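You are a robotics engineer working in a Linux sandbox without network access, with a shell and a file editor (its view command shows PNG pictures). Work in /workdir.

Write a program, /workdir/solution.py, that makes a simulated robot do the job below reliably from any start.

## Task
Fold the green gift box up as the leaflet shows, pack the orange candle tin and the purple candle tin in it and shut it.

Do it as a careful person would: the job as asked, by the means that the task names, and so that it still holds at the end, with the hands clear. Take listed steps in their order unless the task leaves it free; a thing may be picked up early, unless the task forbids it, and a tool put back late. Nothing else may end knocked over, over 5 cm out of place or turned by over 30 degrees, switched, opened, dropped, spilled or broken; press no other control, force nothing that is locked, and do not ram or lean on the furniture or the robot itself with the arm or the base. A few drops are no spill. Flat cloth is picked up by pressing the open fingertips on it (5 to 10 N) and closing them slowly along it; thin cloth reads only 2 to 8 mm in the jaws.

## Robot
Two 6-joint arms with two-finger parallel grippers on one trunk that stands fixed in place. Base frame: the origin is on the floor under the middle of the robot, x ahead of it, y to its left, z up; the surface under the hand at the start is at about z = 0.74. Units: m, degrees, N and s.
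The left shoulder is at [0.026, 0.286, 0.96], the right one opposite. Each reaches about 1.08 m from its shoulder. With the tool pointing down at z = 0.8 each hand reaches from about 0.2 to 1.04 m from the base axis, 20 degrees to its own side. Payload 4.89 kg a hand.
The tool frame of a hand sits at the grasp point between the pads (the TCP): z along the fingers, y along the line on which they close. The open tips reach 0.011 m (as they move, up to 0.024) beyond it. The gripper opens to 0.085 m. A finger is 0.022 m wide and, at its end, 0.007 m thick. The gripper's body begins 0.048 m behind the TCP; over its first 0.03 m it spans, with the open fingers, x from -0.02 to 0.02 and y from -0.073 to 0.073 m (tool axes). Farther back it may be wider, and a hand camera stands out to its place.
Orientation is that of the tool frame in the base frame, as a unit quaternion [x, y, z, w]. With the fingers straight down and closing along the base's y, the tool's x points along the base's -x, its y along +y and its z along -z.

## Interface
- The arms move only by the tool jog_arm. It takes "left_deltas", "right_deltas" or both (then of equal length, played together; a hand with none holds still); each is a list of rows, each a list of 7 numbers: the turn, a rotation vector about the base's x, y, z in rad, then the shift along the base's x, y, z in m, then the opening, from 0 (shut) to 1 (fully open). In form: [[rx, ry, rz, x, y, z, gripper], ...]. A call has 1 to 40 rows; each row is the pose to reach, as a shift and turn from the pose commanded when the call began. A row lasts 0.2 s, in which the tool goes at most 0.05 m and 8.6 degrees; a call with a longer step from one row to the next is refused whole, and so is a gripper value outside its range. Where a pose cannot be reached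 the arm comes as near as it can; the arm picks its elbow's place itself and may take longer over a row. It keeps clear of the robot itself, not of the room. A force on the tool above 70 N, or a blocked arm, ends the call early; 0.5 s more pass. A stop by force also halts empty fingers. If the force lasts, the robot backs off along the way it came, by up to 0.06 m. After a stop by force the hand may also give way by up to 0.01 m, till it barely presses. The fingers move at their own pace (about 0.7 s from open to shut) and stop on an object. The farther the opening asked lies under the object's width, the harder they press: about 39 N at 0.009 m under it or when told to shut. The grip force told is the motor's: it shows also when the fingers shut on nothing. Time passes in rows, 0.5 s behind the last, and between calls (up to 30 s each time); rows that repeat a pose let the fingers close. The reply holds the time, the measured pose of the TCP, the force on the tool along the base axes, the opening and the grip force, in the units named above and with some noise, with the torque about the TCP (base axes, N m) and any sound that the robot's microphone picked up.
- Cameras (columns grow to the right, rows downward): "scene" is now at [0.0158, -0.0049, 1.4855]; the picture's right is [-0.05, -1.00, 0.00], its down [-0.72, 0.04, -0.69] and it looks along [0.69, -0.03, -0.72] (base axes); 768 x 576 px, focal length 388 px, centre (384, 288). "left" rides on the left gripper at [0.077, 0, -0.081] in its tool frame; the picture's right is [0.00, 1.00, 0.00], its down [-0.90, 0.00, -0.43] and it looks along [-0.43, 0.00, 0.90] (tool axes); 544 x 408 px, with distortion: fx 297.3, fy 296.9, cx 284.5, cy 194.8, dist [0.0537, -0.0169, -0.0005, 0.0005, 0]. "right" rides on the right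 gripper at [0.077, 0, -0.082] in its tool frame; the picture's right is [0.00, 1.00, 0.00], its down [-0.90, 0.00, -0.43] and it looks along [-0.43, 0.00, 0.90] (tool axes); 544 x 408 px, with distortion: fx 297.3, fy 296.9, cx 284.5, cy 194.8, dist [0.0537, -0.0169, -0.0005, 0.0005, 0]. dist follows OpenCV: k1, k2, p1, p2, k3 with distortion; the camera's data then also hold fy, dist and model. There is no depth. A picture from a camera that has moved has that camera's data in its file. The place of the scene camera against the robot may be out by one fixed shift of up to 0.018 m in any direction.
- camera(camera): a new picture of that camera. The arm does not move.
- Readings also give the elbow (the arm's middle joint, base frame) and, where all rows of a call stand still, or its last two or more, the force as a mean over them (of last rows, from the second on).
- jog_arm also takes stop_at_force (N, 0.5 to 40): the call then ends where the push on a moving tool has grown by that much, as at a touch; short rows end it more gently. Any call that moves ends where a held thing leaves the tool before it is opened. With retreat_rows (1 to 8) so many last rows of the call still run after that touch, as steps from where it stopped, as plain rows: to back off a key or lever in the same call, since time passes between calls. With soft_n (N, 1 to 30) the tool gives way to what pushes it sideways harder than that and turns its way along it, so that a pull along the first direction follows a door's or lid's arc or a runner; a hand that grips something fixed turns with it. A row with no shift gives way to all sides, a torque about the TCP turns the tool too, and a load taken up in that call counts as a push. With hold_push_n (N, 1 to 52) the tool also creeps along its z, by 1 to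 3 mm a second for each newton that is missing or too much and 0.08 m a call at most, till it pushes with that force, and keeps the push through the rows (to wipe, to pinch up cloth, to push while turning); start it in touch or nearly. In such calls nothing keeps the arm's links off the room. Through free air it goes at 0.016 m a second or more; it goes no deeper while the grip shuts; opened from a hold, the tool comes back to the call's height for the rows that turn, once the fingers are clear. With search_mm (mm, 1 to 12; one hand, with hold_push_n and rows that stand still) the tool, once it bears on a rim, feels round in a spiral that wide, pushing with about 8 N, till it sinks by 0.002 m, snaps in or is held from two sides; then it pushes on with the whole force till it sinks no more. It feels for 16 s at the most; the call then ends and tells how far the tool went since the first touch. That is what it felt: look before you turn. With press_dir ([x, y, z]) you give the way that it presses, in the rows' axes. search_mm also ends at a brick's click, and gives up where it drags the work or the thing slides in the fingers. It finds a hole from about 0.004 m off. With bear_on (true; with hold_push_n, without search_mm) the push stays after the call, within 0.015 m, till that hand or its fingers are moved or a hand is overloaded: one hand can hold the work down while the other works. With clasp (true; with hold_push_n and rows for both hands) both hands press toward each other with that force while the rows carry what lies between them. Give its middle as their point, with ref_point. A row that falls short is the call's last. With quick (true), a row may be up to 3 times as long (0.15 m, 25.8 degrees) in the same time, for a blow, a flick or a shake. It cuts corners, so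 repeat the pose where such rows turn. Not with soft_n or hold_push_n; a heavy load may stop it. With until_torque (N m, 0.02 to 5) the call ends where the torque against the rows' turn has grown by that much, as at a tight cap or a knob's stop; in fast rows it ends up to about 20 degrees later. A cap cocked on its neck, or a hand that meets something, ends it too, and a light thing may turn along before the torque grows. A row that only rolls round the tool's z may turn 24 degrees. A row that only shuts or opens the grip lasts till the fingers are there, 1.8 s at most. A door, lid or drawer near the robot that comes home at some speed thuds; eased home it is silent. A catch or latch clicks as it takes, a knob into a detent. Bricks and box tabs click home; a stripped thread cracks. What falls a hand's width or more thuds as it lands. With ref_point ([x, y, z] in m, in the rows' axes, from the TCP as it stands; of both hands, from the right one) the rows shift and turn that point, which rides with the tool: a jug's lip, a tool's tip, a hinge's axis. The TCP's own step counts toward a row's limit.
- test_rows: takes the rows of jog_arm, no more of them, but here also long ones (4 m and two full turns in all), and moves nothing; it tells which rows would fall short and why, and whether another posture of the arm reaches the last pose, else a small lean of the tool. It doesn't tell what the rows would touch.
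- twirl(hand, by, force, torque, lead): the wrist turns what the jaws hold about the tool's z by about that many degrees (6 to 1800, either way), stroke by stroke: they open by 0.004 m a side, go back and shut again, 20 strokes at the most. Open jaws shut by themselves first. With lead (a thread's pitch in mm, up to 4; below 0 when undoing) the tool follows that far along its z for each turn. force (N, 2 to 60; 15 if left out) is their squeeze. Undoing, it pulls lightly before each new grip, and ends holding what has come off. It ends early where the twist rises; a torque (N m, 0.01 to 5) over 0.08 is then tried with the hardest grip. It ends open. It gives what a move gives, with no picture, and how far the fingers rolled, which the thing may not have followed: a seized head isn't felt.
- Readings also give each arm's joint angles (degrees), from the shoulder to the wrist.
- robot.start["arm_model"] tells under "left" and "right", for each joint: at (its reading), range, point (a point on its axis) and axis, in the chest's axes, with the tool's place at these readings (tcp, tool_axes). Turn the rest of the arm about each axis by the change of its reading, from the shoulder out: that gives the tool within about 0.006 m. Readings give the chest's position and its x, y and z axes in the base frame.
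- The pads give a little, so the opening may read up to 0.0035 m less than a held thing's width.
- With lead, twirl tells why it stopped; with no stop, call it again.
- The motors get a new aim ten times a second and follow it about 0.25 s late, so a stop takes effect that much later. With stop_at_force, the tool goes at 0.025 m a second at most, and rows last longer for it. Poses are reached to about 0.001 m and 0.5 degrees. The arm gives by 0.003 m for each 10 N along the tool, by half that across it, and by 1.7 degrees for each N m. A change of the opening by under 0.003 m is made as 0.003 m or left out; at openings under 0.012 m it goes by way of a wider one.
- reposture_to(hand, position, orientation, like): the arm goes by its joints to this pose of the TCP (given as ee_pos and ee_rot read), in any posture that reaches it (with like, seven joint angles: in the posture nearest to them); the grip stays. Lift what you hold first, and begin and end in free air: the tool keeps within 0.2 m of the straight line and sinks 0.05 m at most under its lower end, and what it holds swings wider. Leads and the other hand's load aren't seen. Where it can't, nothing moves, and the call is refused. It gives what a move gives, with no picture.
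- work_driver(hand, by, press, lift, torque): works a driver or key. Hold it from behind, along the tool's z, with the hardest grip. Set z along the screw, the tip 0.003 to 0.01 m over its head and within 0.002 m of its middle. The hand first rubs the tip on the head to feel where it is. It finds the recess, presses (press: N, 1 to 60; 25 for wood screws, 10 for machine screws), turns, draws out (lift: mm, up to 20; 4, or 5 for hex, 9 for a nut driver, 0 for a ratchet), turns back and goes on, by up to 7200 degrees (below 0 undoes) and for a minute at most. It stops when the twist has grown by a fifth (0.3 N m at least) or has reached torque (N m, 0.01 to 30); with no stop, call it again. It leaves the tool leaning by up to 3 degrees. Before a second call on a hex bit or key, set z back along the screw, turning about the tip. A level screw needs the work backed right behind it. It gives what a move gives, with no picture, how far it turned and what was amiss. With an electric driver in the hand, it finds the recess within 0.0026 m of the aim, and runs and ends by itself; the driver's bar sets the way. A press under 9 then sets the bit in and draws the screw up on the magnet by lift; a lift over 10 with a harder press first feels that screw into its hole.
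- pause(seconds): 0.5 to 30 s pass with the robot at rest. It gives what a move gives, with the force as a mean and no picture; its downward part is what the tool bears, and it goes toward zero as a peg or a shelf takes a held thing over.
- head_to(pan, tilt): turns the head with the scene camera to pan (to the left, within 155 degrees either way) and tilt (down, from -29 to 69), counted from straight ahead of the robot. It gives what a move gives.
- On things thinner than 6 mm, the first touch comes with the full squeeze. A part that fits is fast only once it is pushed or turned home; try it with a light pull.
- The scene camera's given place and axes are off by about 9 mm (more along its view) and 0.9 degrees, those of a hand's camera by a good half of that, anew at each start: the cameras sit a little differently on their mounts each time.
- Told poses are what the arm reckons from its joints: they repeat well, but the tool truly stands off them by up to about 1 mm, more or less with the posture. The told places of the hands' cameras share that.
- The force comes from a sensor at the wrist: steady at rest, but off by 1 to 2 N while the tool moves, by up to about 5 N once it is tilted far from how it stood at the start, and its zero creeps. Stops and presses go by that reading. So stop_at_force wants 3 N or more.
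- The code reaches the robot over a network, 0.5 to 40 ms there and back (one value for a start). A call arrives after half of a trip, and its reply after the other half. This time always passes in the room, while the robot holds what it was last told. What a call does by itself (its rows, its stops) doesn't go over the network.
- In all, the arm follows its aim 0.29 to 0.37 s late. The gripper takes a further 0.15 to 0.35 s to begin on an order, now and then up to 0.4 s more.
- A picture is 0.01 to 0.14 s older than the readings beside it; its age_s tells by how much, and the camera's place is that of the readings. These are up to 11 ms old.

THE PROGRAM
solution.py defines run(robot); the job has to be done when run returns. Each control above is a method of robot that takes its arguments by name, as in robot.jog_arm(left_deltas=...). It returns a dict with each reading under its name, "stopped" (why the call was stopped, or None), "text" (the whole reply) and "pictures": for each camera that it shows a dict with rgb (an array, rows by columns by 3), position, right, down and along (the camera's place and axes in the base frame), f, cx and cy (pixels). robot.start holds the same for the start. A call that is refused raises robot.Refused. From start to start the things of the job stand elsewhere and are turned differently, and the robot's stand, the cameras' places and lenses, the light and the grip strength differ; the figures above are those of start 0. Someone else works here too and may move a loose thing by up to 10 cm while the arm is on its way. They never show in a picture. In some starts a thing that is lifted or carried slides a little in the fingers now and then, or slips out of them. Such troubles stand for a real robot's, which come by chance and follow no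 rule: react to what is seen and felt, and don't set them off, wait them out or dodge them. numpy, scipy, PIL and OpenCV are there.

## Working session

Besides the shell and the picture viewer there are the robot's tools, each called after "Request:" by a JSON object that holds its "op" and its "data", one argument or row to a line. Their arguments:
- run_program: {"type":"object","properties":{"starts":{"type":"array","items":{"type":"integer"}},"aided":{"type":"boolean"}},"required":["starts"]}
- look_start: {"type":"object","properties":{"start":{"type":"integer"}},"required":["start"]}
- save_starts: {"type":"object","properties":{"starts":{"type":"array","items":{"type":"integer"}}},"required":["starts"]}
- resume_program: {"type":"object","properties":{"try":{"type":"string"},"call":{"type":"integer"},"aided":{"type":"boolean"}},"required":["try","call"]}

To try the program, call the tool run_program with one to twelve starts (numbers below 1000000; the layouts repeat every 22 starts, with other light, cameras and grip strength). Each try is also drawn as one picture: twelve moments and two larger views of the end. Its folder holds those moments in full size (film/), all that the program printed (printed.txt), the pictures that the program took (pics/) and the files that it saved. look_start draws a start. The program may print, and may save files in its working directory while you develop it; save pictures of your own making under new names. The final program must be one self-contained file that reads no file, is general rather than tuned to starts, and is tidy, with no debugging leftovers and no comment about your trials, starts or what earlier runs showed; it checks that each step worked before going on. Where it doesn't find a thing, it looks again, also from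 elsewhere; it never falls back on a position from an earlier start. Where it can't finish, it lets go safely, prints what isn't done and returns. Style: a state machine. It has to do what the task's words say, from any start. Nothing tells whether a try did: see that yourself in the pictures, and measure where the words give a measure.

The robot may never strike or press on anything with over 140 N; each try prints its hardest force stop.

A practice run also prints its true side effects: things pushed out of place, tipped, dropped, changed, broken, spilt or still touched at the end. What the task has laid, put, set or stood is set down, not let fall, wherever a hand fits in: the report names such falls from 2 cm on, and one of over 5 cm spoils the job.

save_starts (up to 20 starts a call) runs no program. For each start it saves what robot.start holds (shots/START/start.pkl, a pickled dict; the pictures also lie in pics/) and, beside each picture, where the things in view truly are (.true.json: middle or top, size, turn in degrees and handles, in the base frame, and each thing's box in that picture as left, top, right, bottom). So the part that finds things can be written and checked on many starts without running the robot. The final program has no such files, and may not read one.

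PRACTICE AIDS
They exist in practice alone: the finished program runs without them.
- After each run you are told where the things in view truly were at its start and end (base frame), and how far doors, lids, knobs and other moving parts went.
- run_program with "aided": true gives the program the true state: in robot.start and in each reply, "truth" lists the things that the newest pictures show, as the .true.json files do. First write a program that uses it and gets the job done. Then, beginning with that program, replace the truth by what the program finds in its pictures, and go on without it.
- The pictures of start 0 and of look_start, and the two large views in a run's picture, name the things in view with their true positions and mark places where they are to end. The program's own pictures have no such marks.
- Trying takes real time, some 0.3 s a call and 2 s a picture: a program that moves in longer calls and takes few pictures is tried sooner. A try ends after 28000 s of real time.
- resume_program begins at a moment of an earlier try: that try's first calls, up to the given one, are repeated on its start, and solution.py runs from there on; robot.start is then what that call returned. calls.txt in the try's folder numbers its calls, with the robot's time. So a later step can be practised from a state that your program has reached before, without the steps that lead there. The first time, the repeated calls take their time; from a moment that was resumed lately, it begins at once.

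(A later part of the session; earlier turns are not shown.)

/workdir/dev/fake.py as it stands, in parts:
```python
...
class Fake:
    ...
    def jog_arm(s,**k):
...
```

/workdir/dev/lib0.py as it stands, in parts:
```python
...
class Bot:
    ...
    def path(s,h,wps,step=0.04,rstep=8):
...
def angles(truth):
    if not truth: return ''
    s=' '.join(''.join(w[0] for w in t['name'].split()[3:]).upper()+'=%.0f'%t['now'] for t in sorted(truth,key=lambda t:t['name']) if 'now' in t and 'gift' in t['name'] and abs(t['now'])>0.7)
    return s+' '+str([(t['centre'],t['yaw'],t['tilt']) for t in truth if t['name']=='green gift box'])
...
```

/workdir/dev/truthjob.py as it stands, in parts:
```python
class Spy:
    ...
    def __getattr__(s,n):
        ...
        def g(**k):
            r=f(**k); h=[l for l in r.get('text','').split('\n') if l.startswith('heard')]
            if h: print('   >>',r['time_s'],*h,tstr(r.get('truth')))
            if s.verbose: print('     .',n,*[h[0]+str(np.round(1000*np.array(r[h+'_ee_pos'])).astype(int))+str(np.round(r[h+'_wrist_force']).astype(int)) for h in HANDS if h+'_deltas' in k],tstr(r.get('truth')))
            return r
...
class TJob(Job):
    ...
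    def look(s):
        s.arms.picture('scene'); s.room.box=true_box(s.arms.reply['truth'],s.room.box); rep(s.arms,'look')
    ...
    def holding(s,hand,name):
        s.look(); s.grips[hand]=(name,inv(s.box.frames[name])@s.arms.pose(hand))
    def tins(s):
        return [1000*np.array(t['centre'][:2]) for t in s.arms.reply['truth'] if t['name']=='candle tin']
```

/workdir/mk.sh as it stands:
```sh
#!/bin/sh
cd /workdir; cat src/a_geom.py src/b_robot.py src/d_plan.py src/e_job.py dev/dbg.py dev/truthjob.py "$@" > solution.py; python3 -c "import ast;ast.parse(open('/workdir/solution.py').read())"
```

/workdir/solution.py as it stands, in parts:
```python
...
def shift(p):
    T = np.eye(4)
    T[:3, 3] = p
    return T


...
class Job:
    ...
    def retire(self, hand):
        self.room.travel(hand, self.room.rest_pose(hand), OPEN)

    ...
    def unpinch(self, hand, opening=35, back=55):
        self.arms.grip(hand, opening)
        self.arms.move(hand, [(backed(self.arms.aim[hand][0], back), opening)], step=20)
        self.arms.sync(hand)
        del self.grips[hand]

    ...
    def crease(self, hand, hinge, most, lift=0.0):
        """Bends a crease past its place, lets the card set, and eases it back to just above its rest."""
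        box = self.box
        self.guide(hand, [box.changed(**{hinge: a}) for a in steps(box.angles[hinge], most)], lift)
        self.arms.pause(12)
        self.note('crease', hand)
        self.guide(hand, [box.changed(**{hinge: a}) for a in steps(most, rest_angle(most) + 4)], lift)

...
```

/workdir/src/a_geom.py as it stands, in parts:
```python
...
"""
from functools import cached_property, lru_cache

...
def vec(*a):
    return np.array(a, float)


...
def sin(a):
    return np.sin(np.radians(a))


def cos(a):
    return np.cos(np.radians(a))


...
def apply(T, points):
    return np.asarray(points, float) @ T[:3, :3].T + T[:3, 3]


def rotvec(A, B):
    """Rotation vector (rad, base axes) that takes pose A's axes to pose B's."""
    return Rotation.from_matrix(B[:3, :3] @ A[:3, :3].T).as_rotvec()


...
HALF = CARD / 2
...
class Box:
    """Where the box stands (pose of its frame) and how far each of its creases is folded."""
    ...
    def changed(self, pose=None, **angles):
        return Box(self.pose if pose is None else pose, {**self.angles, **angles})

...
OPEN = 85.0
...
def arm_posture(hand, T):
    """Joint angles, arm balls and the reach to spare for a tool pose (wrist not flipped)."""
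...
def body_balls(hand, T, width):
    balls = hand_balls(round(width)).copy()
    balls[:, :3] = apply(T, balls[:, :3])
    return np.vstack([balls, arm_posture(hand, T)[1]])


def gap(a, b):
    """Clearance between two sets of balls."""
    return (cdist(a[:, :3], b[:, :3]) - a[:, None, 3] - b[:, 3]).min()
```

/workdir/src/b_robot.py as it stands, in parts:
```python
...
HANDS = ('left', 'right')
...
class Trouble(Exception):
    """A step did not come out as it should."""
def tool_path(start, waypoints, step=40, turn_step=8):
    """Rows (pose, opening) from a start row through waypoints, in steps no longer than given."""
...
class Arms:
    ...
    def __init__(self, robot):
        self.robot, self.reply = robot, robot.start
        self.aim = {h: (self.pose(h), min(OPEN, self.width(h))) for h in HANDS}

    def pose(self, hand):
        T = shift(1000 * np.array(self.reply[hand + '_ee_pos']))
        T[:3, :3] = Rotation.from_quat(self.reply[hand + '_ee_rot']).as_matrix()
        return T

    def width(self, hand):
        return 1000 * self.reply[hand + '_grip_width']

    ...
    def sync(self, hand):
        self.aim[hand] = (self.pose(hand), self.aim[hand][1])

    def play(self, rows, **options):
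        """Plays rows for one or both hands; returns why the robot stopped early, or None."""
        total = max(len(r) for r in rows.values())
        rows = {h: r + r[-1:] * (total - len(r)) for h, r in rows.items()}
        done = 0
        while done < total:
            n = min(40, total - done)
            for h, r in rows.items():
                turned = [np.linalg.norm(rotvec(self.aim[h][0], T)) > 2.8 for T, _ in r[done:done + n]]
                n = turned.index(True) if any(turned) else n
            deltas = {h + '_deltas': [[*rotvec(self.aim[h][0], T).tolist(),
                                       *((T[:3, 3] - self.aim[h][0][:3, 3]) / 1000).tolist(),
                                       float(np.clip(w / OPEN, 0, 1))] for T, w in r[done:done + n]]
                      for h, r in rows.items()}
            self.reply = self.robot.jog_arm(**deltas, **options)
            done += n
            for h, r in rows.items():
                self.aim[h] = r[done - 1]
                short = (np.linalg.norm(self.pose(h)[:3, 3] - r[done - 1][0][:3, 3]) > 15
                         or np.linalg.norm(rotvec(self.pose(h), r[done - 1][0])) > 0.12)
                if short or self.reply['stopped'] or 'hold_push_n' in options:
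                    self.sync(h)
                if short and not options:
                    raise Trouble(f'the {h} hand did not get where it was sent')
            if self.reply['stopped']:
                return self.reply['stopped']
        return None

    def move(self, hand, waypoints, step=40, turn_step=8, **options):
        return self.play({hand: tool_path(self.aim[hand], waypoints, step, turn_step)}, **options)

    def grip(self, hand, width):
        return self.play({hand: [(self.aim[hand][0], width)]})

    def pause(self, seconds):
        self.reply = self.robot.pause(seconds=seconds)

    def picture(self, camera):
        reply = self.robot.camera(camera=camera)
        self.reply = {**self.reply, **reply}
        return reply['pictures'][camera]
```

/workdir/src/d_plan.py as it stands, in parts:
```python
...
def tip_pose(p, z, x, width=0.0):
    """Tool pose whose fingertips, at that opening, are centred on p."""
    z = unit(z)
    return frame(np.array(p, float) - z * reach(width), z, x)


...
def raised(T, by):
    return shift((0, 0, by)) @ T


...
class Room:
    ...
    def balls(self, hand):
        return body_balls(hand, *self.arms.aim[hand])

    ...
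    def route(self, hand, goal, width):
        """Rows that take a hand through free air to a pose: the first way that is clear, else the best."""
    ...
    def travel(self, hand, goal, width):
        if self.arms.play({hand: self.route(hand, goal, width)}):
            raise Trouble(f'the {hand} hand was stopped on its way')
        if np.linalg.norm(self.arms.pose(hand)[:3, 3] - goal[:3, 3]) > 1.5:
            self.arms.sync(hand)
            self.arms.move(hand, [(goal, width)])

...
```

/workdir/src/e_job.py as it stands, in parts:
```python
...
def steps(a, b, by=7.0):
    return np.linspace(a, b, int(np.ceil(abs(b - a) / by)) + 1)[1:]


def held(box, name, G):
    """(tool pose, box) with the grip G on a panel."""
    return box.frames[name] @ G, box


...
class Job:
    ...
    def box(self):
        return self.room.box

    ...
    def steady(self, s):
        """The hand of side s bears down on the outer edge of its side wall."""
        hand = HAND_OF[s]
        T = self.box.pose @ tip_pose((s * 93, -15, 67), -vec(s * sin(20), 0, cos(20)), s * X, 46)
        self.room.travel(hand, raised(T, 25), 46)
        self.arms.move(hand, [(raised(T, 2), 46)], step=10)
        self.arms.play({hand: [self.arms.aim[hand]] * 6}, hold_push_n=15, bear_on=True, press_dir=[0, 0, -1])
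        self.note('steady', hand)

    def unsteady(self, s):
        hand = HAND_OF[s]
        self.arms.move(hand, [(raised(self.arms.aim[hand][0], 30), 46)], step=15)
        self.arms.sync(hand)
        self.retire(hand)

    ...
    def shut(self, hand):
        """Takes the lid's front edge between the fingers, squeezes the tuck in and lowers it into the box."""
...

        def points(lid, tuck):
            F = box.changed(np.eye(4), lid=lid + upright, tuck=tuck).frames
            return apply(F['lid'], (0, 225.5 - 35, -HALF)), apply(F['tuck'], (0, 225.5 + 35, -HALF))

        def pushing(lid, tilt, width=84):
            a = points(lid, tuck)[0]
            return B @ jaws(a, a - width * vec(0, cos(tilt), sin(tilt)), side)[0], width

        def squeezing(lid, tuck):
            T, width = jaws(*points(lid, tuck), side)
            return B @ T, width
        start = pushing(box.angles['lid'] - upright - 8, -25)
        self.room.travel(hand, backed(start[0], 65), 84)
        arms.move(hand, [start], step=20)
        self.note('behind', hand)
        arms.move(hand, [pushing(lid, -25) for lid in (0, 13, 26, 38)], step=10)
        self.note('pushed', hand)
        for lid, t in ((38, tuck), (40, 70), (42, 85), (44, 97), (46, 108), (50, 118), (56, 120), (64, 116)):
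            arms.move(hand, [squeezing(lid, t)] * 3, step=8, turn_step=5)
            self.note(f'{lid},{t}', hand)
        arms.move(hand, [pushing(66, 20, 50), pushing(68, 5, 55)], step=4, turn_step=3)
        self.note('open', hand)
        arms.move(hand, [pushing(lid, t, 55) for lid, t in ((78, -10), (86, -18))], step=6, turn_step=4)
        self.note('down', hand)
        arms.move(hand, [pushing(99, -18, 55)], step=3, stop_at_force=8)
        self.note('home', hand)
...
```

```bash
cd /workdir; tail -4 runs/042_start10/calls.txt; cat > dev/e28.py <<'E'
ONLY=('back','lid','tuck','wingL','wingR')
def run(robot):
    J=TJob(robot); J.room.box=Box(J.box.pose,dict(front=89,back=89,wingL=85,wingR=85,**{n+s:90 for n in('outer','top','inner','frontear','backear') for s in'LR'}))
    J.holding('right','tuck'); G=J.grips['right'][1]; print(G)
    for a in steps(0,110):
        T=held(J.box.changed(tuck=a),'tuck',G)[0]
        J.arms.play({'right':tool_path(J.arms.aim['right'],[(T,0)])},stop_at_force=40); r=J.arms.reply
        print(a,r['right_joint angles'],np.round(arm_posture('right',T)[0]),r['stopped'],[l for l in r['text'].split('\n') if 'short' in l or 'reach' in l], np.round(gap(body_balls('right',T,3),J.room.balls('left'))))
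        if np.linalg.norm(J.arms.pose('right')[:3,3]-T[:3,3])>10: print(r['text']); break
E
./mk.sh dev/e28.py
```

```text
225 590.6 s jog_arm
226 592.1 s jog_arm
227 593.8 s jog_arm
228 595.9 s jog_arm
```

Request:
{"op": "resume_program", "data": {
  "try": "042_start10",
  "call": 227,
  "aided": true
}}

```text
start 10: the program ran to its end; ended at 607 s after 17 calls; force stops 0; side effects: gift box flap is still touched; gift box left roll is still touched; candle tin was let fall 5 cm into its place; picture: runs/043_start10/film.png
truly, at the start (base frame, m): green gift box middle [0.75, -0.037, 0.741], turned -88.0 degrees; candle tin middle [0.921, 0.158, 0.751], turned 178.0 degrees; green gift box inside top [0.754, -0.037, 0.743], turned -88.0 degrees; candle tin middle [0.765, -0.329, 0.751], turned -92.0 degrees; green gift box left inner wall middle [0.744, 0.158, 0.741], turned to 0.0 degrees (shut 90.0, open 0.0); green gift box left front ear middle [0.661, 0.069, 0.741], turned to -0.0 degrees (shut 90.0, open 0.0); green gift box left wall top middle [0.745, 0.121, 0.741], turned to 0.0 degrees (shut 90.0, open 0.0); green gift box left outer wall middle [0.746, 0.085, 0.741], turned to -0.0 degrees (shut 90.0, open 0.0); dome nut middle [0.675, -0.655, 0.758], turned -90.0 degrees; green gift box left back ear middle [0.833, 0.074, 0.741], turned to 0.0 degrees (shut 90.0, open 0.0); green gift box front wall middle [0.663, -0.04, 0.741], turned to 0.0 degrees (shut 90.0, open 0.0); green gift box back wall middle [0.838, -0.035, 0.741], turned to -0.0 degrees (shut 90.0, open 0.0); green gift box left lid wing middle [0.92, 0.07, 0.741], turned to 0.0 degrees (shut 90.0, open 0.0); new cartridge middle [0.773, -0.635,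 0.774], turned -90.0 degrees
truly, at the end (base frame, m): green gift box middle [0.675, 0.001, 0.743], turned -90.0 degrees; candle tin middle [0.921, 0.157, 0.751], turned 177.0 degrees; green gift box inside top [0.679, 0.001, 0.744], turned -90.0 degrees; green gift box tuck flap middle [0.693, 0.003, 0.91], turned to 94.9 degrees (shut 90.0, open 0.0); green gift box left wall top middle [0.674, 0.087, 0.809], turned to 87.3 degrees (shut 90.0, open 0.0); green gift box left outer wall middle [0.674, 0.09, 0.775], turned to 89.6 degrees (shut 90.0, open 0.0); green gift box left front ear middle [0.644, 0.086, 0.774], turned to 89.5 degrees (shut 90.0, open 0.0); green gift box left inner wall middle [0.674, 0.083, 0.776], turned to 92.1 degrees (shut 90.0, open 0.0); green gift box left lid wing middle [0.701, 0.082, 0.86], turned to 84.4 degrees (shut 90.0, open 0.0); green gift box lid middle [0.726, 0.003, 0.863], turned to 3.7 degrees (shut 90.0, open 0.0); green gift box left back ear middle [0.704, 0.086, 0.774], turned to 89.5 degrees (shut 90.0, open 0.0); green gift box right lid wing middle [0.702, -0.077, 0.862], turned to 84.5 degrees (shut 90.0, open 0.0); green gift box right wall top middle [0.675, -0.084, 0.812], turned to 80.2 degrees (shut 90.0, open 0.0); green gift box front wall middle [0.62, 0.001, 0.776], turned to 89.5 degrees (shut 90.0, open 0.0); green gift box back wall middle [0.729, 0.001, 0.777], turned to 89.5 degrees (shut 90.0, open 0.0); green gift box right inner wall middle [0.675, -0.08, 0.779], turned to 99.1 degrees (shut 90.0, open 0.0)
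truly, parts that move: green gift box left inner wall turns from 90 (shut) to 0 (open) degrees: 0 at the start, 0 to 92.1 on the way, 92.1 at the end; green gift box left front ear turns from 90 (shut) to 0 (open) degrees: -0 at the start, -0 to 89.6 on the way, 89.5 at the end; green gift box left wall top turns from 90 (shut) to 0 (open) degrees: 0 at the start, 0 to 87.3 on the way, 87.3 at the end; green gift box left outer wall turns from 90 (shut) to 0 (open) degrees: -0 at the start, -0 to 90.1 on the way, 89.6 at the end; green gift box left back ear turns from 90 (shut) to 0 (open) degrees: 0 at the start, 0 to 89.6 on the way, 89.5 at the end; green gift box front wall turns from 90 (shut) to 0 (open) degrees: 0 at the start, 0 to 89.5 on the way, 89.5 at the end; green gift box back wall turns from 90 (shut) to 0 (open) degrees: -0 at the start, -0 to 90.1 on the way, 89.5 at the end; green gift box left lid wing turns from 90 (shut) to 0 (open) degrees: 0 at the start, -1 to 141.8 on the way, 84.4 at the end
 83.0
34.375 [27.0, 31.2, 0.0, 92.6, 154.2, 104.1, -67.3] [ 27.  31.  93. 155. 105. -67.] None [] 78.0
41.25 [28.2, 31.9, 0.0, 96.9, 165.8, 107.6, -68.0] [ 29.  32.  97. 166. 109. -68.] None [] 73.0
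48.125 [29.4, 33.7, 0.0, 100.3, 177.7, 111.0, -69.6] [ 30.  34. 100. 178. 112. -69.] None [] 68.0
55.0 [30.5, 36.4, 0.0, 102.5, 189.0, 114.0, -71.4] [ 31.  37. 102. 189. 115. -71.] None [] 65.0
61.875 [31.5, 40.1, 0.0, 103.6, 201.0, 117.0, -74.0] [ 32.  40. 103. 201. 118. -74.] None [] 64.0
68.75 [32.3, 44.4, 0.0, 103.4, 212.3, 119.6, -77.2] [ 33.  45. 103. 213. 121. -77.] None [] 63.0
75.625 [33.0, 49.4, 0.0, 101.9, 223.7, 121.6, -81.0] [ 33.  50. 101. 224. 123. -81.] None [] 63.0
82.5 [33.4, 54.6, 0.0, 99.1, 234.2, 122.9, -85.4] [ 34.  55.  99. 234. 124. -85.] None [] 63.0
89.375 [33.6, 59.8, 0.0, 95.3, 243.9, 123.5, -89.9] [ 34.  60.  95. 244. 124. -90.] None [] 65.0
96.25 [33.5, 64.8, 0.0, 90.6, 252.3, 123.2, -94.2] [ 34.  65.  90. 252. 124. -94.] None [] 64.0
103.125 [33.4, 66.6, 0.0, 88.6, 255.2, 123.0, -96.3] [ 33.  70.  84. 260. 123. -99.] stopped in row 1 (right hand): the arm was blocked (forearm on something outside); the commanded pose is now the measured one [] 58.0
110.0 [33.5, 66.6, 0.0, 88.6, 255.4, 122.8, -96.4] [  33.   75.   78.  266.  121. -103.] stopped in row 2 (right hand): the arm was blocked (forearm on something outside); the commanded pose is now the measured one [] 54.0
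time_s: 606.8
left_ee_pos: [0.6563, 0.1039, 0.8276]
left_ee_rot: [0.698, 0.693, -0.124, 0.129]
left_wrist_force: [-0.4, -0.3, 2.0]
left_ft_torque: [0.04, -0.01, -0.01]
left_grip_width: 0.0461
left_gripper_force: 0.4
left_joint angles: [9.1, 33.8, 0.0, 98.9, 136.4, 69.7, -80.6]
left_elbow: [0.292, 0.376, 1.313]
right_ee_pos: [0.6729, -0.0112, 0.9073]
right_ee_rot: [0.465, -0.457, 0.539, -0.533]
right_wrist_force: [-0.1, 1.8, -1.5]
right_ft_torque: [0.03, -0.01, -0.3]
right_grip_width: 0.0029
right_gripper_force: 35.9
right_joint angles: [33.5, 66.6, 0.0, 88.6, 255.4, 122.8, -96.4]
right_elbow: [0.3819, -0.1991, 1.129]
right joints allow a turn about the tool's z of: [270.0, -70.0]
the right forearm leant on something, up to 50 N
chest position: [-0.0002, 0.0001, 0.96]
chest axes: [[1.0, 0.0001, 0.0003], [-0.0001, 1.0, -0.0001], [-0.0003, 0.0001, 1.0]]
head pan, tilt: [-11.3, 48.8]
hardest press of base, trunk or arm so far: 43 N
stops so far: 2
stopped in row 2 (right hand): the arm was blocked (forearm on something outside); the commanded pose is now the measured one
```

```bash
cd /workdir; cat > dev/t4.py <<'E'
import sys; sys.path.insert(0,'/workdir')
from solution import *
T=shift((672.9,-11.2,907.3)); T[:3,:3]=Rotation.from_quat([0.465,-0.457,0.539,-0.533]).as_matrix()
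q,b,_=arm_posture('right',T); print(q)
for x in b: print(x, np.hypot(max(0,545-x[0]),max(0,x[2]-740))-x[3])
E
python3 dev/t4.py; python3 - <<'E'
s=open('/workdir/dev/truthjob.py').read()
s=s.replace("            if s.verbose:","            if r.get('stopped'): print('   !!',r['time_s'],r['stopped'][:110])\n            if s.verbose:")
open('/workdir/dev/truthjob.py','w').write(s)
E
cat > dev/e28.py <<'E'
ONLY=('back','lid','tuck','wingL','wingR')
def run(robot):
    J=TJob(robot); J.room.box=Box(J.box.pose,dict(front=89,back=89,wingL=85,wingR=85,**{n+s:90 for n in('outer','top','inner','frontear','backear') for s in'LR'}))
    J.holding('right','tuck'); print(J.tins())
    try: J.crease('right','tuck',92)
    except Trouble: print(J.arms.reply['text']); return
    J.unpinch('right'); J.retire('right'); J.look()
E
./mk.sh dev/e28.py; sed -n '154,200p' runs/043_start10/calls.txt | tr '\n' ';'; echo;  sed -n '154,200p' runs/042_start10/calls.txt | tr '\n' ';'
```

```text
[ 33.5  66.6  88.6 255.5 122.9 -96.4]
[ 309.1  -89.6 1128.5   62. ] 392.51912353659196
[ 345.3 -144.2 1128.5   62. ] 374.85074768034366
[ 381.5 -198.8 1128.5   62. ] 359.54991948044506
[ 381.5 -198.8 1128.5   46. ] 375.54991948044506
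[ 398.6 -187.4 1084.1   46. ] 327.90730892951905
[ 415.7 -176.1 1039.6   46. ] 280.2720346994887
[ 432.9 -164.7  995.1   46. ] 232.64785928131255
[ 450.  -153.4  950.6   46. ] 185.04164610791793
[ 467.2 -142.   906.1   46. ] 137.46737827074045
[ 484.3 -130.7  861.7   46. ] 89.95859458638833
[ 501.4 -119.3  817.2   46. ] 42.6206741869933
[ 518.6 -108.   772.7   46. ] -3.965106829053269
[ 536.8 -135.5  772.7   44. ] -10.287954946235601
[ 516.9 -105.5  772.7   44. ] -0.9052677746112892
[497.1 -75.5 772.7  44. ] 14.031840755611178
[477.2 -45.5 772.7  44. ] 31.286903040482585
[457.3 -15.4 772.7  44. ] 49.58646071630868
[437.4  14.6 772.7  44. ] 68.42160878327216
[451.5  -0.1 753.   44. ] 50.45048134494529
[445.5  -4.1 792.4  44. ] 68.43774053105824
[439.6  -8.  831.7  44. ] 95.75922587192002
[433.6 -11.9 871.1  44. ] 128.02348847776057
[413.8 -12.  868.1  42. ] 141.3372829655233
[443.5 -11.9 872.6  42. ] 124.97855682080476
[473.2 -11.8 877.1  42. ] 112.76143208663564
[502.8 -11.7 881.6  42. ] 105.71711680040076
154 410.9 s jog_arm;155 412.6 s jog_arm;156 417.3 s jog_arm;157 418.1 s jog_arm;158 418.2 s camera;159 421.1 s jog_arm;160 422.5 s jog_arm;161 424.6 s jog_arm;162 426.1 s jog_arm;163 430.2 s jog_arm;164 431.8 s jog_arm;165 433.4 s jog_arm;166 434.7 s jog_arm;167 436.4 s jog_arm;168 440.6 s jog_arm;169 441.9 s jog_arm;170 444.4 s jog_arm;171 446.2 s jog_arm;172 451.2 s jog_arm;173 452.2 s jog_arm;174 456.4 s jog_arm;175 459.1 s jog_arm;176 459.1 s camera;177 461.2 s jog_arm;178 462.6 s jog_arm;179 464.7 s jog_arm;180 466.4 s jog_arm;181 469.6 s jog_arm;182 471.3 s jog_arm;183 473.0 s jog_arm;184 474.2 s jog_arm;185 475.9 s jog_arm;186 478.6 s jog_arm;187 478.6 s camera;188 483.2 s jog_arm;189 484.7 s jog_arm;190 486.6 s jog_arm;191 492.1 s jog_arm;192 493.6 s jog_arm;193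 495.2 s jog_arm;194 500.1 s jog_arm;195 512.6 s pause;196 514.8 s jog_arm;197 516.3 s jog_arm;198 517.5 s jog_arm;199 517.5 s camera;200 519.8 s jog_arm;
154 410.9 s jog_arm;155 412.6 s jog_arm;156 417.3 s jog_arm;157 418.1 s jog_arm;158 418.2 s camera;159 421.1 s jog_arm;160 422.5 s jog_arm;161 424.6 s jog_arm;162 426.2 s jog_arm;163 430.2 s jog_arm;164 431.8 s jog_arm;165 433.6 s jog_arm;166 434.9 s jog_arm;167 436.5 s jog_arm;168 440.8 s jog_arm;169 442.1 s jog_arm;170 443.9 s jog_arm;171 445.8 s jog_arm;172 450.8 s jog_arm;173 451.7 s jog_arm;174 455.9 s jog_arm;175 459.5 s jog_arm;176 459.5 s camera;177 461.6 s jog_arm;178 463.0 s jog_arm;179 465.1 s jog_arm;180 466.8 s jog_arm;181 470.8 s jog_arm;182 473.3 s jog_arm;183 475.2 s jog_arm;184 476.4 s jog_arm;185 478.1 s jog_arm;186 480.8 s jog_arm;187 480.8 s camera;188 485.6 s jog_arm;189 487.1 s jog_arm;190 488.9 s jog_arm;191 494.6 s jog_arm;192 496.1 s jog_arm;193 497.7 s jog_arm;194 502.7 s jog_arm;195 515.2 s pause;196 517.4 s jog_arm;197 520.0 s jog_arm;198 521.2 s jog_arm;199 521.2 s camera;200 523.7 s jog_arm;
```

Request:
{"op": "resume_program", "data": {
  "try": "042_start10",
  "call": 227,
  "aided": true
}}

```text
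start 10: the program ran to its end; ended at 617 s after 8 calls; force stops 0; side effects: gift box left roll is still touched; candle tin was let fall 5 cm into its place; picture: runs/044_start10/film.png
truly, at the start (base frame, m): green gift box middle [0.75, -0.037, 0.741], turned -88.0 degrees; candle tin middle [0.921, 0.158, 0.751], turned 178.0 degrees; green gift box inside top [0.754, -0.037, 0.743], turned -88.0 degrees; candle tin middle [0.765, -0.329, 0.751], turned -92.0 degrees; green gift box left inner wall middle [0.744, 0.158, 0.741], turned to 0.0 degrees (shut 90.0, open 0.0); green gift box left front ear middle [0.661, 0.069, 0.741], turned to -0.0 degrees (shut 90.0, open 0.0); green gift box left wall top middle [0.745, 0.121, 0.741], turned to 0.0 degrees (shut 90.0, open 0.0); green gift box left outer wall middle [0.746, 0.085, 0.741], turned to -0.0 degrees (shut 90.0, open 0.0); dome nut middle [0.675, -0.655, 0.758], turned -90.0 degrees; green gift box left back ear middle [0.833, 0.074, 0.741], turned to 0.0 degrees (shut 90.0, open 0.0); green gift box front wall middle [0.663, -0.04, 0.741], turned to 0.0 degrees (shut 90.0, open 0.0); green gift box back wall middle [0.838, -0.035, 0.741], turned to -0.0 degrees (shut 90.0, open 0.0); green gift box left lid wing middle [0.92, 0.07, 0.741], turned to 0.0 degrees (shut 90.0, open 0.0); new cartridge middle [0.773, -0.635, 0.774], turned -90.0 degrees
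truly, at the end (base frame, m): green gift box middle [0.673, 0.001, 0.741], turned -90.0 degrees; candle tin middle [0.921, 0.157, 0.751], turned 177.0 degrees; green gift box inside top [0.677, 0.001, 0.743], turned -90.0 degrees; candle tin middle [0.662, -0.015, 0.754], turned -92.0 degrees; green gift box left wall top middle [0.672, 0.086, 0.809], turned to 87.3 degrees (shut 90.0, open 0.0); green gift box left outer wall middle [0.672, 0.089, 0.775], turned to 90.0 degrees (shut 90.0, open 0.0); green gift box left inner wall middle [0.672, 0.082, 0.776], turned to 92.1 degrees (shut 90.0, open 0.0); green gift box left lid wing middle [0.7, 0.081, 0.86], turned to 84.4 degrees (shut 90.0, open 0.0); green gift box front wall middle [0.618, 0.001, 0.775], turned to 89.5 degrees (shut 90.0, open 0.0); green gift box lid middle [0.725, 0.002, 0.861], turned to 1.6 degrees (shut 90.0, open 0.0); green gift box back wall middle [0.727, 0.002, 0.775], turned to 89.9 degrees (shut 90.0, open 0.0); green gift box tuck flap middle [0.7, 0.001, 0.931], turned to 52.7 degrees (shut 90.0, open 0.0); green gift box right wall top middle [0.673, -0.084, 0.809], turned to 80.2 degrees (shut 90.0, open 0.0); green gift box right lid wing middle [0.701, -0.078, 0.86], turned to 84.5 degrees (shut 90.0, open 0.0); green gift box right inner wall middle [0.673, -0.08, 0.777], turned to 99.1 degrees (shut 90.0, open 0.0); green gift box right front ear middle [0.643, -0.084, 0.774], turned to 89.5 degrees (shut 90.0, open 0.0)
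truly, parts that move: green gift box left inner wall turns from 90 (shut) to 0 (open) degrees: 0 at the start, 0 to 92.1 on the way, 92.1 at the end; green gift box left front ear turns from 90 (shut) to 0 (open) degrees: -0 at the start, -0 to 89.6 on the way, 89.5 at the end; green gift box left wall top turns from 90 (shut) to 0 (open) degrees: 0 at the start, 0 to 87.3 on the way, 87.3 at the end; green gift box left outer wall turns from 90 (shut) to 0 (open) degrees: -0 at the start, -0 to 90.1 on the way, 90 at the end; green gift box left back ear turns from 90 (shut) to 0 (open) degrees: 0 at the start, 0 to 0 on the way, 0 at the end; green gift box front wall turns from 90 (shut) to 0 (open) degrees: 0 at the start, 0 to 89.5 on the way, 89.5 at the end; green gift box back wall turns from 90 (shut) to 0 (open) degrees: -0 at the start, -0 to 90.1 on the way, 89.9 at the end; green gift box left lid wing turns from 90 (shut) to 0 (open) degrees: 0 at the start, 0 to 84.4 on the way, 84.4 at the end
look | back90 wingL84 wingR84 @669,2,742 y-90 t0 
[array([921., 157.]), array([659., -14.])]
crease r[ 15  28 171] F[-1  0  1] w3 | back89 wingL84 lid2 wingR84 tuck90 @673,1,742 y-90 t0 
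look | back90 wingL84 lid2 wingR84 tuck53 @673,1,741 y-90 t0
```

```bash
cd /workdir; cat > dev/e29.py <<'E'
ONLY=('back','lid','tuck','wingL','wingR')
def run(robot):
    J=TJob(robot); J.room.box=Box(J.box.pose,dict(front=89,back=89,wingL=85,wingR=85,**{n+s:90 for n in('outer','top','inner','frontear','backear') for s in'LR'}))
    J.look()
    try: J.shut('right')
    except Trouble as e: print(e,J.arms.reply['text']); return
    J.unsteady(-1); J.look(); J.arms.pause(20); J.look()
E
./mk.sh dev/e29.py; tail -1 runs/044_start10/calls.txt
```

```text
235 617.0 s camera
```

Request:
{"op": "resume_program", "data": {
  "try": "044_start10",
  "call": 235,
  "aided": true
}}

```text
start 10: the program ran to its end; ended at 642 s after 14 calls; force stops 0; side effects: gift box lid is still touched; gift box flap is still touched; gift box left side is still touched; gift box left roll is still touched; candle tin was let fall 5 cm into its place; picture: runs/045_start10/film.png
truly, at the start (base frame, m): green gift box middle [0.75, -0.037, 0.741], turned -88.0 degrees; candle tin middle [0.921, 0.158, 0.751], turned 178.0 degrees; green gift box inside top [0.754, -0.037, 0.743], turned -88.0 degrees; candle tin middle [0.765, -0.329, 0.751], turned -92.0 degrees; green gift box left inner wall middle [0.744, 0.158, 0.741], turned to 0.0 degrees (shut 90.0, open 0.0); green gift box left front ear middle [0.661, 0.069, 0.741], turned to -0.0 degrees (shut 90.0, open 0.0); green gift box left wall top middle [0.745, 0.121, 0.741], turned to 0.0 degrees (shut 90.0, open 0.0); green gift box left outer wall middle [0.746, 0.085, 0.741], turned to -0.0 degrees (shut 90.0, open 0.0); dome nut middle [0.675, -0.655, 0.758], turned -90.0 degrees; green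 gift box left back ear middle [0.833, 0.074, 0.741], turned to 0.0 degrees (shut 90.0, open 0.0); green gift box front wall middle [0.663, -0.04, 0.741], turned to 0.0 degrees (shut 90.0, open 0.0); green gift box back wall middle [0.838, -0.035, 0.741], turned to -0.0 degrees (shut 90.0, open 0.0); green gift box left lid wing middle [0.92, 0.07, 0.741], turned to 0.0 degrees (shut 90.0, open 0.0); new cartridge middle [0.773, -0.635, 0.774], turned -90.0 degrees
truly, at the end (base frame, m): green gift box middle [0.664, 0.001, 0.741], turned -92.0 degrees; candle tin middle [0.921, 0.157, 0.751], turned 177.0 degrees; green gift box inside top [0.668, 0.001, 0.743], turned -92.0 degrees; candle tin middle [0.652, -0.014, 0.754], turned -94.0 degrees; green gift box tuck flap middle [0.627, 0.003, 0.878], turned to 79.3 degrees (shut 90.0, open 0.0); green gift box left wall top middle [0.667, 0.086, 0.808], turned to 94.2 degrees (shut 90.0, open 0.0); green gift box left lid wing middle [0.668, 0.079, 0.835], turned to 88.7 degrees (shut 90.0, open 0.0); green gift box lid middle [0.685, 0.001, 0.85], turned to 36.5 degrees (shut 90.0, open 0.0); green gift box left outer wall middle [0.667, 0.089, 0.775], turned to 90.4 degrees (shut 90.0, open 0.0); green gift box left inner wall middle [0.666, 0.083, 0.775], turned to 86.1 degrees (shut 90.0, open 0.0); green gift box right lid wing middle [0.663, -0.077, 0.835], turned to 87.8 degrees (shut 90.0, open 0.0); green gift box front wall middle [0.609, 0.003, 0.775], turned to 89.5 degrees (shut 90.0, open 0.0); green gift box right wall top middle [0.661, -0.084, 0.809], turned to 80.2 degrees (shut 90.0, open 0.0); green gift box back wall middle [0.717, -0.001, 0.775], turned to 90.7 degrees (shut 90.0, open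 0.0); green gift box right inner wall middle [0.661, -0.08, 0.777], turned to 99.1 degrees (shut 90.0, open 0.0); green gift box right front ear middle [0.63, -0.083, 0.774], turned to 89.5 degrees (shut 90.0, open 0.0)
truly, parts that move: green gift box left inner wall turns from 90 (shut) to 0 (open) degrees: 0 at the start, 0 to 92.1 on the way, 86.1 at the end; green gift box left front ear turns from 90 (shut) to 0 (open) degrees: -0 at the start, -0 to 90 on the way, 90 at the end; green gift box left wall top turns from 90 (shut) to 0 (open) degrees: 0 at the start, 0 to 94.2 on the way, 94.2 at the end; green gift box left outer wall turns from 90 (shut) to 0 (open) degrees: -0 at the start, -0 to 90.4 on the way, 90.4 at the end; green gift box left back ear turns from 90 (shut) to 0 (open) degrees: 0 at the start, 0 to 0 on the way, 0 at the end; green gift box front wall turns from 90 (shut) to 0 (open) degrees: 0 at the start, 0 to 89.5 on the way, 89.5 at the end; green gift box back wall turns from 90 (shut) to 0 (open) degrees: -0 at the start, -0 to 91.2 on the way, 90.7 at the end; green gift box left lid wing turns from 90 (shut) to 0 (open) degrees: 0 at the start, 0 to 88.8 on the way, 88.7 at the end
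look | back90 wingL84 lid2 wingR84 tuck53 @673,1,741 y-90 t0 
behind r[  3  23 155] F[0 1 0] w85 | back90 wingL84 lid2 wingR84 tuck53 @673,1,741 y-90 t0 
   !! 626.3 stopped in row 7 (left hand): the held thing left the tool; the commanded pose is now the measured one
pushed r[  3 -23 147] F[1 3 2] w86 | back91 wingL87 lid24 wingR85 tuck50 @667,1,741 y-91 t0 stopped in row 7 (left
38,52.7 r[  3  -8 151] F[12  7 21] w81 | back91 wingL84 lid14 wingR84 tuck65 @667,1,742 y-91 t0 
40,70 r[  3 -11 142] F[10  7 18] w76 | back91 wingL84 lid16 wingR84 tuck75 @667,1,741 y-91 t0 
42,85 r[  3 -13 135] F[10  7 16] w73 | back91 wingL84 lid19 wingR84 tuck84 @667,1,741 y-91 t0 
44,97 r[  3 -12 130] F[10  7 15] w69 | back91 wingL84 lid20 wingR84 tuck92 @667,1,742 y-91 t0 
46,108 r[  3 -13 125] F[ 9  8 13] w66 | back91 wingL85 lid22 wingR84 tuck97 @667,1,742 y-91 t0 
50,118 r[  3 -13 119] F[ 8  9 13] w62 | back91 wingL86 lid25 wingR85 tuck104 @666,1,741 y-91 t0 
56,120 r[  2 -17 113] F[ 7 10 20] w60 | back91 wingL88 lid29 wingR87 tuck109 @664,1,741 y-92 t0 
64,116 r[  2 -24 104] F[ 8  2 22] w61 | back91 wingL89 lid38 wingR88 tuck107 @664,1,741 y-92 t0 
the right hand did not get where it was sent time_s: 642.5
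left_ee_pos: [0.654, 0.1038, 0.8265]
left_ee_rot: [0.698, 0.694, -0.125, 0.124]
left_wrist_force: [-2.5, 5.0, 15.1]
left_still pressing with: 15
left_ft_torque: [0.01, 0.19, -0.14]
left_grip_width: 0.0468
left_gripper_force: 3.1
left_joint angles: [9.2, 33.9, 0.0, 98.7, 135.7, 69.9, -80.6]
left_elbow: [0.2929, 0.375, 1.313]
right_ee_pos: [0.6361, -0.0006, 0.8711]
right_ee_rot: [-0.699, 0.71, -0.055, 0.064]
right_wrist_force: [-4.4, -11.2, 32.2]
right_ft_torque: [0.24, -2.28, -0.72]
right_grip_width: 0.076
right_gripper_force: 41.7
right_joint angles: [26.4, 34.5, 0.0, 89.0, 132.4, 93.6, -62.9]
right_elbow: [0.272, -0.3069, 1.31]
right joints allow a turn about the tool's z of: [240.0, -110.0]
chest position: [-0.0011, -0.0002, 0.9598]
chest axes: [[1.0, 0.0, 0.0013], [0.0, 1.0, 0.0002], [-0.0013, -0.0002, 1.0]]
head pan, tilt: [-11.3, 48.8]
```

View /workdir/runs/045_start10/film.png

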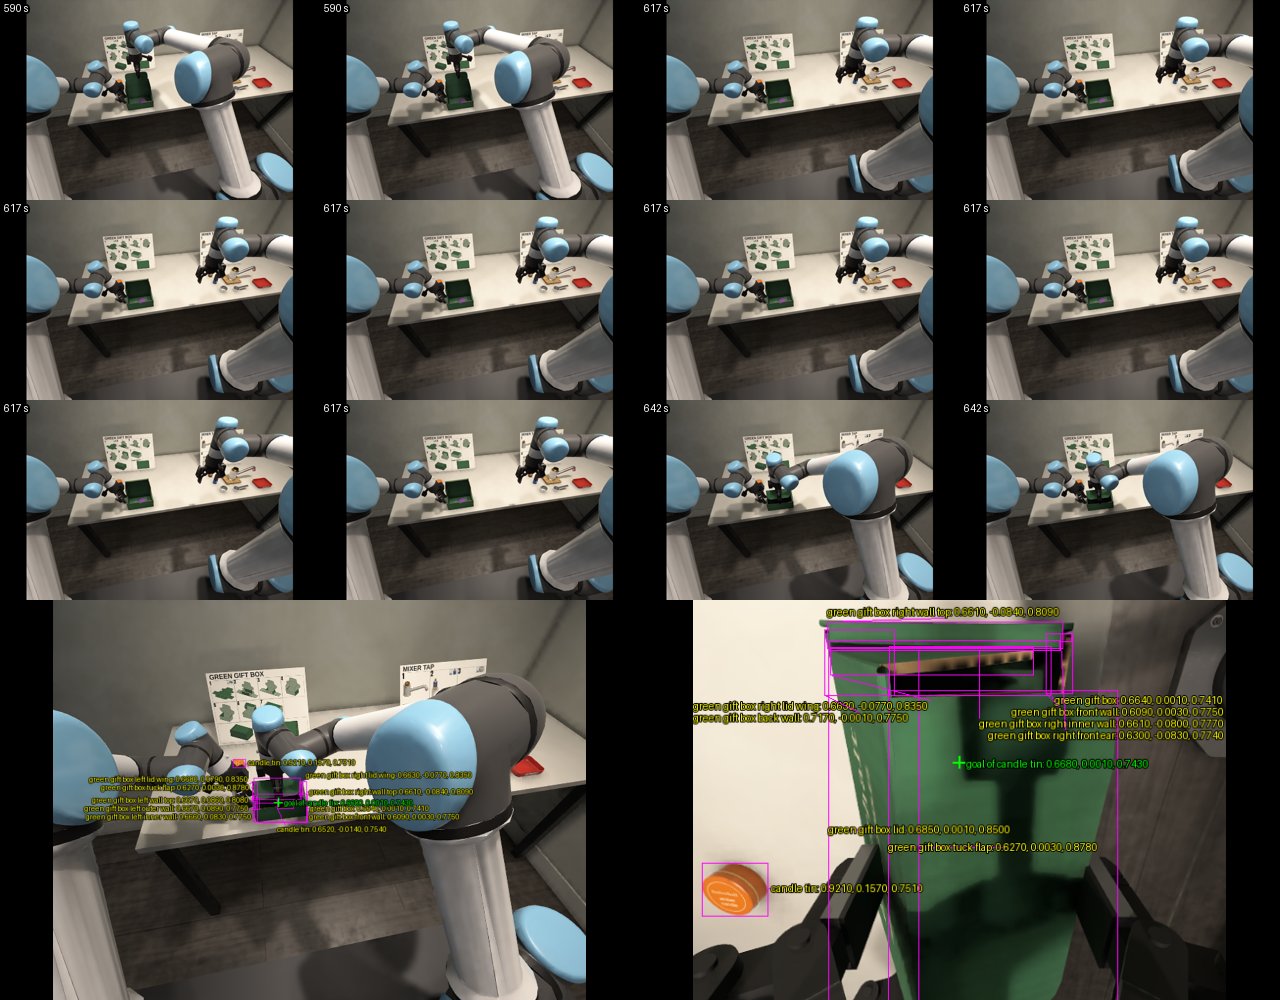

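```bash
cd /workdir; python3 - <<'E'
s=open('src/b_robot.py').read()
i=s.index("    def play(self"); j=s.index("    def move(self")
s=s[:i]+'''    def play(self, rows, **options):
        """Plays rows for one or both hands; returns True if a touch that was asked for ended them."""
        total = max(len(r) for r in rows.values())
        rows = {h: r + r[-1:] * (total - len(r)) for h, r in rows.items()}
        done = alarms = 0
        while done < total:
            n = min(40, total - done)
            for h, r in rows.items():
                turned = [np.linalg.norm(rotvec(self.aim[h][0], T)) > 2.8 for T, _ in r[done:done + n]]
                n = turned.index(True) if any(turned) else n
            self.jog({h: r[done:done + n] for h, r in rows.items()}, options)
            stopped = self.reply['stopped']
            if stopped and 'left the tool' in stopped and alarms < 5:
                alarms += 1
                self.check_loads()
                done += int(re.search(r'row (\\d+)', stopped).group(1)) - 1
                for h, r in rows.items():
                    self.aim[h] = (self.pose(h), r[done][1])
                    self.jog({h: tool_path(self.aim[h], [r[done]], 20, 6)}, {})
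                    self.aim[h] = r[done]
                continue
            done += n
            astray = False
            for h, r in rows.items():
                self.aim[h] = r[done - 1]
                short = (np.linalg.norm(self.pose(h)[:3, 3] - r[done - 1][0][:3, 3]) > 15
                         or np.linalg.norm(rotvec(self.pose(h), r[done - 1][0])) > 0.12)
                if short or stopped or 'hold_push_n' in options:
                    self.sync(h)
                astray |= short
            if stopped and 'stop_at_force' in options and 'blocked' not in stopped:
                return True
            if stopped or (astray and not options):
                raise Trouble(stopped or 'a hand did not get where it was sent')
        return False

    def jog(self, rows, options):
        deltas = {h + '_deltas': [[*rotvec(self.aim[h][0], T).tolist(),
                                   *((T[:3, 3] - self.aim[h][0][:3, 3]) / 1000).tolist(),
                                   float(np.clip(w / OPEN, 0, 1))] for T, w in r] for h, r in rows.items()}
        self.reply = self.robot.jog_arm(**deltas, **options)

    def check_loads(self):
        for hand, least in self.loads.items():
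            if self.width(hand) < least:
                for h in HANDS:
                    self.sync(h)
                raise Trouble(f'the {hand} hand lost what it held')

'''+s[j:]
s=s.replace("        self.aim = {h: (self.pose(h), min(OPEN, self.width(h))) for h in HANDS}\n","        self.aim = {h: (self.pose(h), min(OPEN, self.width(h))) for h in HANDS}\n        self.loads = {}\n")
open('src/b_robot.py','w').write(s)
s=open('src/a_geom.py').read()
s=s.replace("from functools","import re\nfrom functools")
open('src/a_geom.py','w').write(s)
s=open('src/d_plan.py').read()
s=s.replace("""        if self.arms.play({hand: self.route(hand, goal, width)}):
            raise Trouble(f'the {hand} hand was stopped on its way')
""","""        self.arms.play({hand: self.route(hand, goal, width)})
""")
open('src/d_plan.py','w').write(s)
s=open('src/e_job.py').read()
s=s.replace("tip_pose((s * 93, -15, 67), -vec(s * sin(20), 0, cos(20)), s * X, 46)","tip_pose((s * 94, -20, 66.5), -vec(s * sin(20), 0, cos(20)), s * X, 40)").replace(", 46)",", 40)").replace("hold_push_n=15","hold_push_n=20")
s=s.replace("for lid in (0, 13, 26, 38)]","for lid in (0, 13, 26, 38, 46)]")
s=s.replace("((38, tuck), (40, 70), (42, 85), (44, 97), (46, 108), (50, 118), (56, 120), (64, 116))","((46, tuck), (46, 70), (46, 85), (46, 97), (47, 108), (50, 118), (56, 120), (64, 116))")
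open('src/e_job.py','w').write(s)
E
cat > dev/e29.py <<'E'
ONLY=('back','lid','tuck','wingL','wingR')
def run(robot):
    J=TJob(robot); J.room.box=Box(J.box.pose,dict(front=89,back=89,wingL=85,wingR=85,**{n+s:90 for n in('outer','top','inner','frontear','backear') for s in'LR'}))
    J.look(); J.arms.move('left',[(raised(J.arms.aim['left'][0],30),40)]); J.steady(-1)
    try: J.shut('right')
    except Trouble as e: print(e,J.arms.reply['text']); return
    J.unsteady(-1); J.look(); J.arms.pause(20); J.look()
E
./mk.sh dev/e29.py
```

```text
(no output)
```

Request:
{"op": "resume_program", "data": {
  "try": "044_start10",
  "call": 235,
  "aided": true
}}

```text
start 10: the program ran to its end; ended at 650 s after 20 calls; force stops 0; side effects: gift box lid is still touched; gift box flap is still touched; gift box left side is still touched; gift box left roll is still touched; candle tin was let fall 5 cm into its place; picture: runs/046_start10/film.png
truly, at the start (base frame, m): green gift box middle [0.75, -0.037, 0.741], turned -88.0 degrees; candle tin middle [0.921, 0.158, 0.751], turned 178.0 degrees; green gift box inside top [0.754, -0.037, 0.743], turned -88.0 degrees; candle tin middle [0.765, -0.329, 0.751], turned -92.0 degrees; green gift box left inner wall middle [0.744, 0.158, 0.741], turned to 0.0 degrees (shut 90.0, open 0.0); green gift box left front ear middle [0.661, 0.069, 0.741], turned to -0.0 degrees (shut 90.0, open 0.0); green gift box left wall top middle [0.745, 0.121, 0.741], turned to 0.0 degrees (shut 90.0, open 0.0); green gift box left outer wall middle [0.746, 0.085, 0.741], turned to -0.0 degrees (shut 90.0, open 0.0); dome nut middle [0.675, -0.655, 0.758], turned -90.0 degrees; green gift box left back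 ear middle [0.833, 0.074, 0.741], turned to 0.0 degrees (shut 90.0, open 0.0); green gift box front wall middle [0.663, -0.04, 0.741], turned to 0.0 degrees (shut 90.0, open 0.0); green gift box back wall middle [0.838, -0.035, 0.741], turned to -0.0 degrees (shut 90.0, open 0.0); green gift box left lid wing middle [0.92, 0.07, 0.741], turned to 0.0 degrees (shut 90.0, open 0.0); new cartridge middle [0.773, -0.635, 0.774], turned -90.0 degrees
truly, at the end (base frame, m): green gift box middle [0.662, -0.001, 0.741], turned -93.0 degrees; candle tin middle [0.921, 0.157, 0.751], turned 177.0 degrees; green gift box inside top [0.666, -0.001, 0.743], turned -93.0 degrees; candle tin middle [0.651, -0.016, 0.754], turned -96.0 degrees; green gift box tuck flap middle [0.625, 0.001, 0.878], turned to 79.6 degrees (shut 90.0, open 0.0); green gift box left wall top middle [0.667, 0.084, 0.808], turned to 94.7 degrees (shut 90.0, open 0.0); green gift box left lid wing middle [0.668, 0.077, 0.835], turned to 87.9 degrees (shut 90.0, open 0.0); green gift box lid middle [0.683, -0.002, 0.85], turned to 36.3 degrees (shut 90.0, open 0.0); green gift box left outer wall middle [0.668, 0.087, 0.775], turned to 89.8 degrees (shut 90.0, open 0.0); green gift box left inner wall middle [0.667, 0.081, 0.775], turned to 85.6 degrees (shut 90.0, open 0.0); green gift box right lid wing middle [0.659, -0.079, 0.835], turned to 87.8 degrees (shut 90.0, open 0.0); green gift box front wall middle [0.608, 0.002, 0.775], turned to 89.5 degrees (shut 90.0, open 0.0); green gift box right wall top middle [0.657, -0.086, 0.809], turned to 80.2 degrees (shut 90.0, open 0.0); green gift box right inner wall middle [0.657, -0.082, 0.777], turned to 99.1 degrees (shut 90.0, open 0.0); green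 gift box back wall middle [0.716, -0.004, 0.775], turned to 90.9 degrees (shut 90.0, open 0.0); green gift box right front ear middle [0.627, -0.084, 0.774], turned to 89.5 degrees (shut 90.0, open 0.0)
truly, parts that move: green gift box left inner wall turns from 90 (shut) to 0 (open) degrees: 0 at the start, 0 to 92.1 on the way, 85.6 at the end; green gift box left front ear turns from 90 (shut) to 0 (open) degrees: -0 at the start, -0 to -0 on the way, -0 at the end; green gift box left wall top turns from 90 (shut) to 0 (open) degrees: 0 at the start, 0 to 94.8 on the way, 94.7 at the end; green gift box left outer wall turns from 90 (shut) to 0 (open) degrees: -0 at the start, -0 to 90 on the way, 89.8 at the end; green gift box left back ear turns from 90 (shut) to 0 (open) degrees: 0 at the start, 0 to 0 on the way, 0 at the end; green gift box front wall turns from 90 (shut) to 0 (open) degrees: 0 at the start, 0 to 89.5 on the way, 89.5 at the end; green gift box back wall turns from 90 (shut) to 0 (open) degrees: -0 at the start, -0 to 91.2 on the way, 90.9 at the end; green gift box left lid wing turns from 90 (shut) to 0 (open) degrees: 0 at the start, 0 to 88 on the way, 87.9 at the end
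look | back90 wingL84 lid2 wingR84 tuck53 @673,1,741 y-90 t0 
   !! 617.9 stopped in row 1 (left hand): the held thing left the tool; the commanded pose is now the measured one
steady l[-94 -19  66] F[ 1 -2 16] w40 | back90 wingL84 lid2 wingR84 tuck53 @672,1,742 y-89 t0 
behind r[  3  22 154] F[ 0 -1  1] w85 | back90 wingL84 lid2 wingR84 tuck53 @672,1,742 y-89 t0 
pushed r[  3 -29 144] F[ 4 10 16] w87 | back91 wingL87 lid29 wingR87 tuck45 @667,0,741 y-91 t0 
46,52.7 r[  4 -21 141] F[ 4  6 17] w81 | back91 wingL84 lid23 wingR85 tuck64 @667,0,741 y-91 t0 
46,70 r[  4 -21 135] F[ 5  7 16] w77 | back91 wingL84 lid24 wingR85 tuck73 @667,0,741 y-91 t0 
46,85 r[  4 -18 130] F[ 2 10 12] w72 | back91 wingL84 lid23 wingR85 tuck84 @667,0,741 y-91 t0 
46,97 r[  3 -18 126] F[ 3  9 10] w70 | back91 wingL84 lid24 wingR85 tuck89 @667,0,741 y-91 t0 
47,108 r[  4 -15 123] F[ 1 11  9] w66 | back91 wingL84 lid24 wingR85 tuck97 @667,0,741 y-91 t0 
50,118 r[  4 -15 118] F[ 2 14 10] w62 | back91 wingL85 lid26 wingR86 tuck103 @666,0,742 y-92 t0 
56,120 r[  5 -20 112] F[ 6  9 13] w60 | back91 wingL87 lid30 wingR87 tuck108 @662,-1,742 y-93 t0 
64,116 r[  4 -26 104] F[ 5  6 18] w61 | back91 wingL88 lid38 wingR88 tuck108 @662,-1,741 y-93 t0 
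a hand did not get where it was sent time_s: 650.3
left_ee_pos: [0.6516, 0.1032, 0.8274]
left_ee_rot: [0.694, 0.698, -0.128, 0.126]
left_wrist_force: [-3.8, 0.4, 18.6]
left_still pressing with: 20
left_ft_torque: [-0.08, 0.41, -0.08]
left_grip_width: 0.0396
left_gripper_force: 4.4
left_joint angles: [9.1, 33.6, 0.0, 99.1, 135.9, 69.6, -80.0]
left_elbow: [0.2911, 0.3758, 1.314]
right_ee_pos: [0.6338, -0.0032, 0.8713]
right_ee_rot: [-0.693, 0.715, -0.058, 0.069]
right_wrist_force: [-1.6, -6.7, 28.9]
right_ft_torque: [0.27, -2.12, -1.01]
right_grip_width: 0.0756
right_gripper_force: 41.7
right_joint angles: [26.4, 34.0, 0.0, 90.2, 133.7, 93.9, -62.1]
right_elbow: [0.2699, -0.3081, 1.3119]
right joints allow a turn about the tool's z of: [240.0, -110.0]
chest position: [-0.0011, -0.0002, 0.9601]
chest axes: [[1.0, 0.0, 0.0013], [0.0, 1.0, 0.0002], [-0.0013, -0.0002, 1.0]]
head pan, tilt: [-11.3, 48.8]
```

```bash
cd /workdir; python3 - <<'E'
s=open('src/e_job.py').read()
s=s.replace("""        def points(lid, tuck):
            F = box.changed(np.eye(4), lid=lid + upright, tuck=tuck).frames
            return apply(F['lid'], (0, 225.5 - 35, -HALF)), apply(F['tuck'], (0, 225.5 + 35, -HALF))

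        def pushing(lid, tilt, width=84):
            a = points(lid, tuck)[0]
""","""        def points(lid, tuck, back=33):
            F = box.changed(np.eye(4), lid=lid + upright, tuck=tuck).frames
            return apply(F['lid'], (0, 225.5 - back, -HALF)), apply(F['tuck'], (0, 225.5 + 33, -HALF))

        def pushing(lid, tilt, width=84, back=33):
            a = points(lid, tuck, back)[0]
""")
s=s.replace("pushing(box.angles['lid'] - upright - 8, -25)","pushing(box.angles['lid'] - upright - 8, -28, 84, 18)")
s=s.replace("[pushing(lid, -25) for lid in (0, 13, 26, 38, 46)]","[pushing(lid, -28, 84, back) for lid, back in ((0, 18), (12, 18), (24, 18), (35, 20), (46, 33))]")
open('src/e_job.py','w').write(s)
E
./mk.sh dev/e29.py
```

```text
(no output)
```

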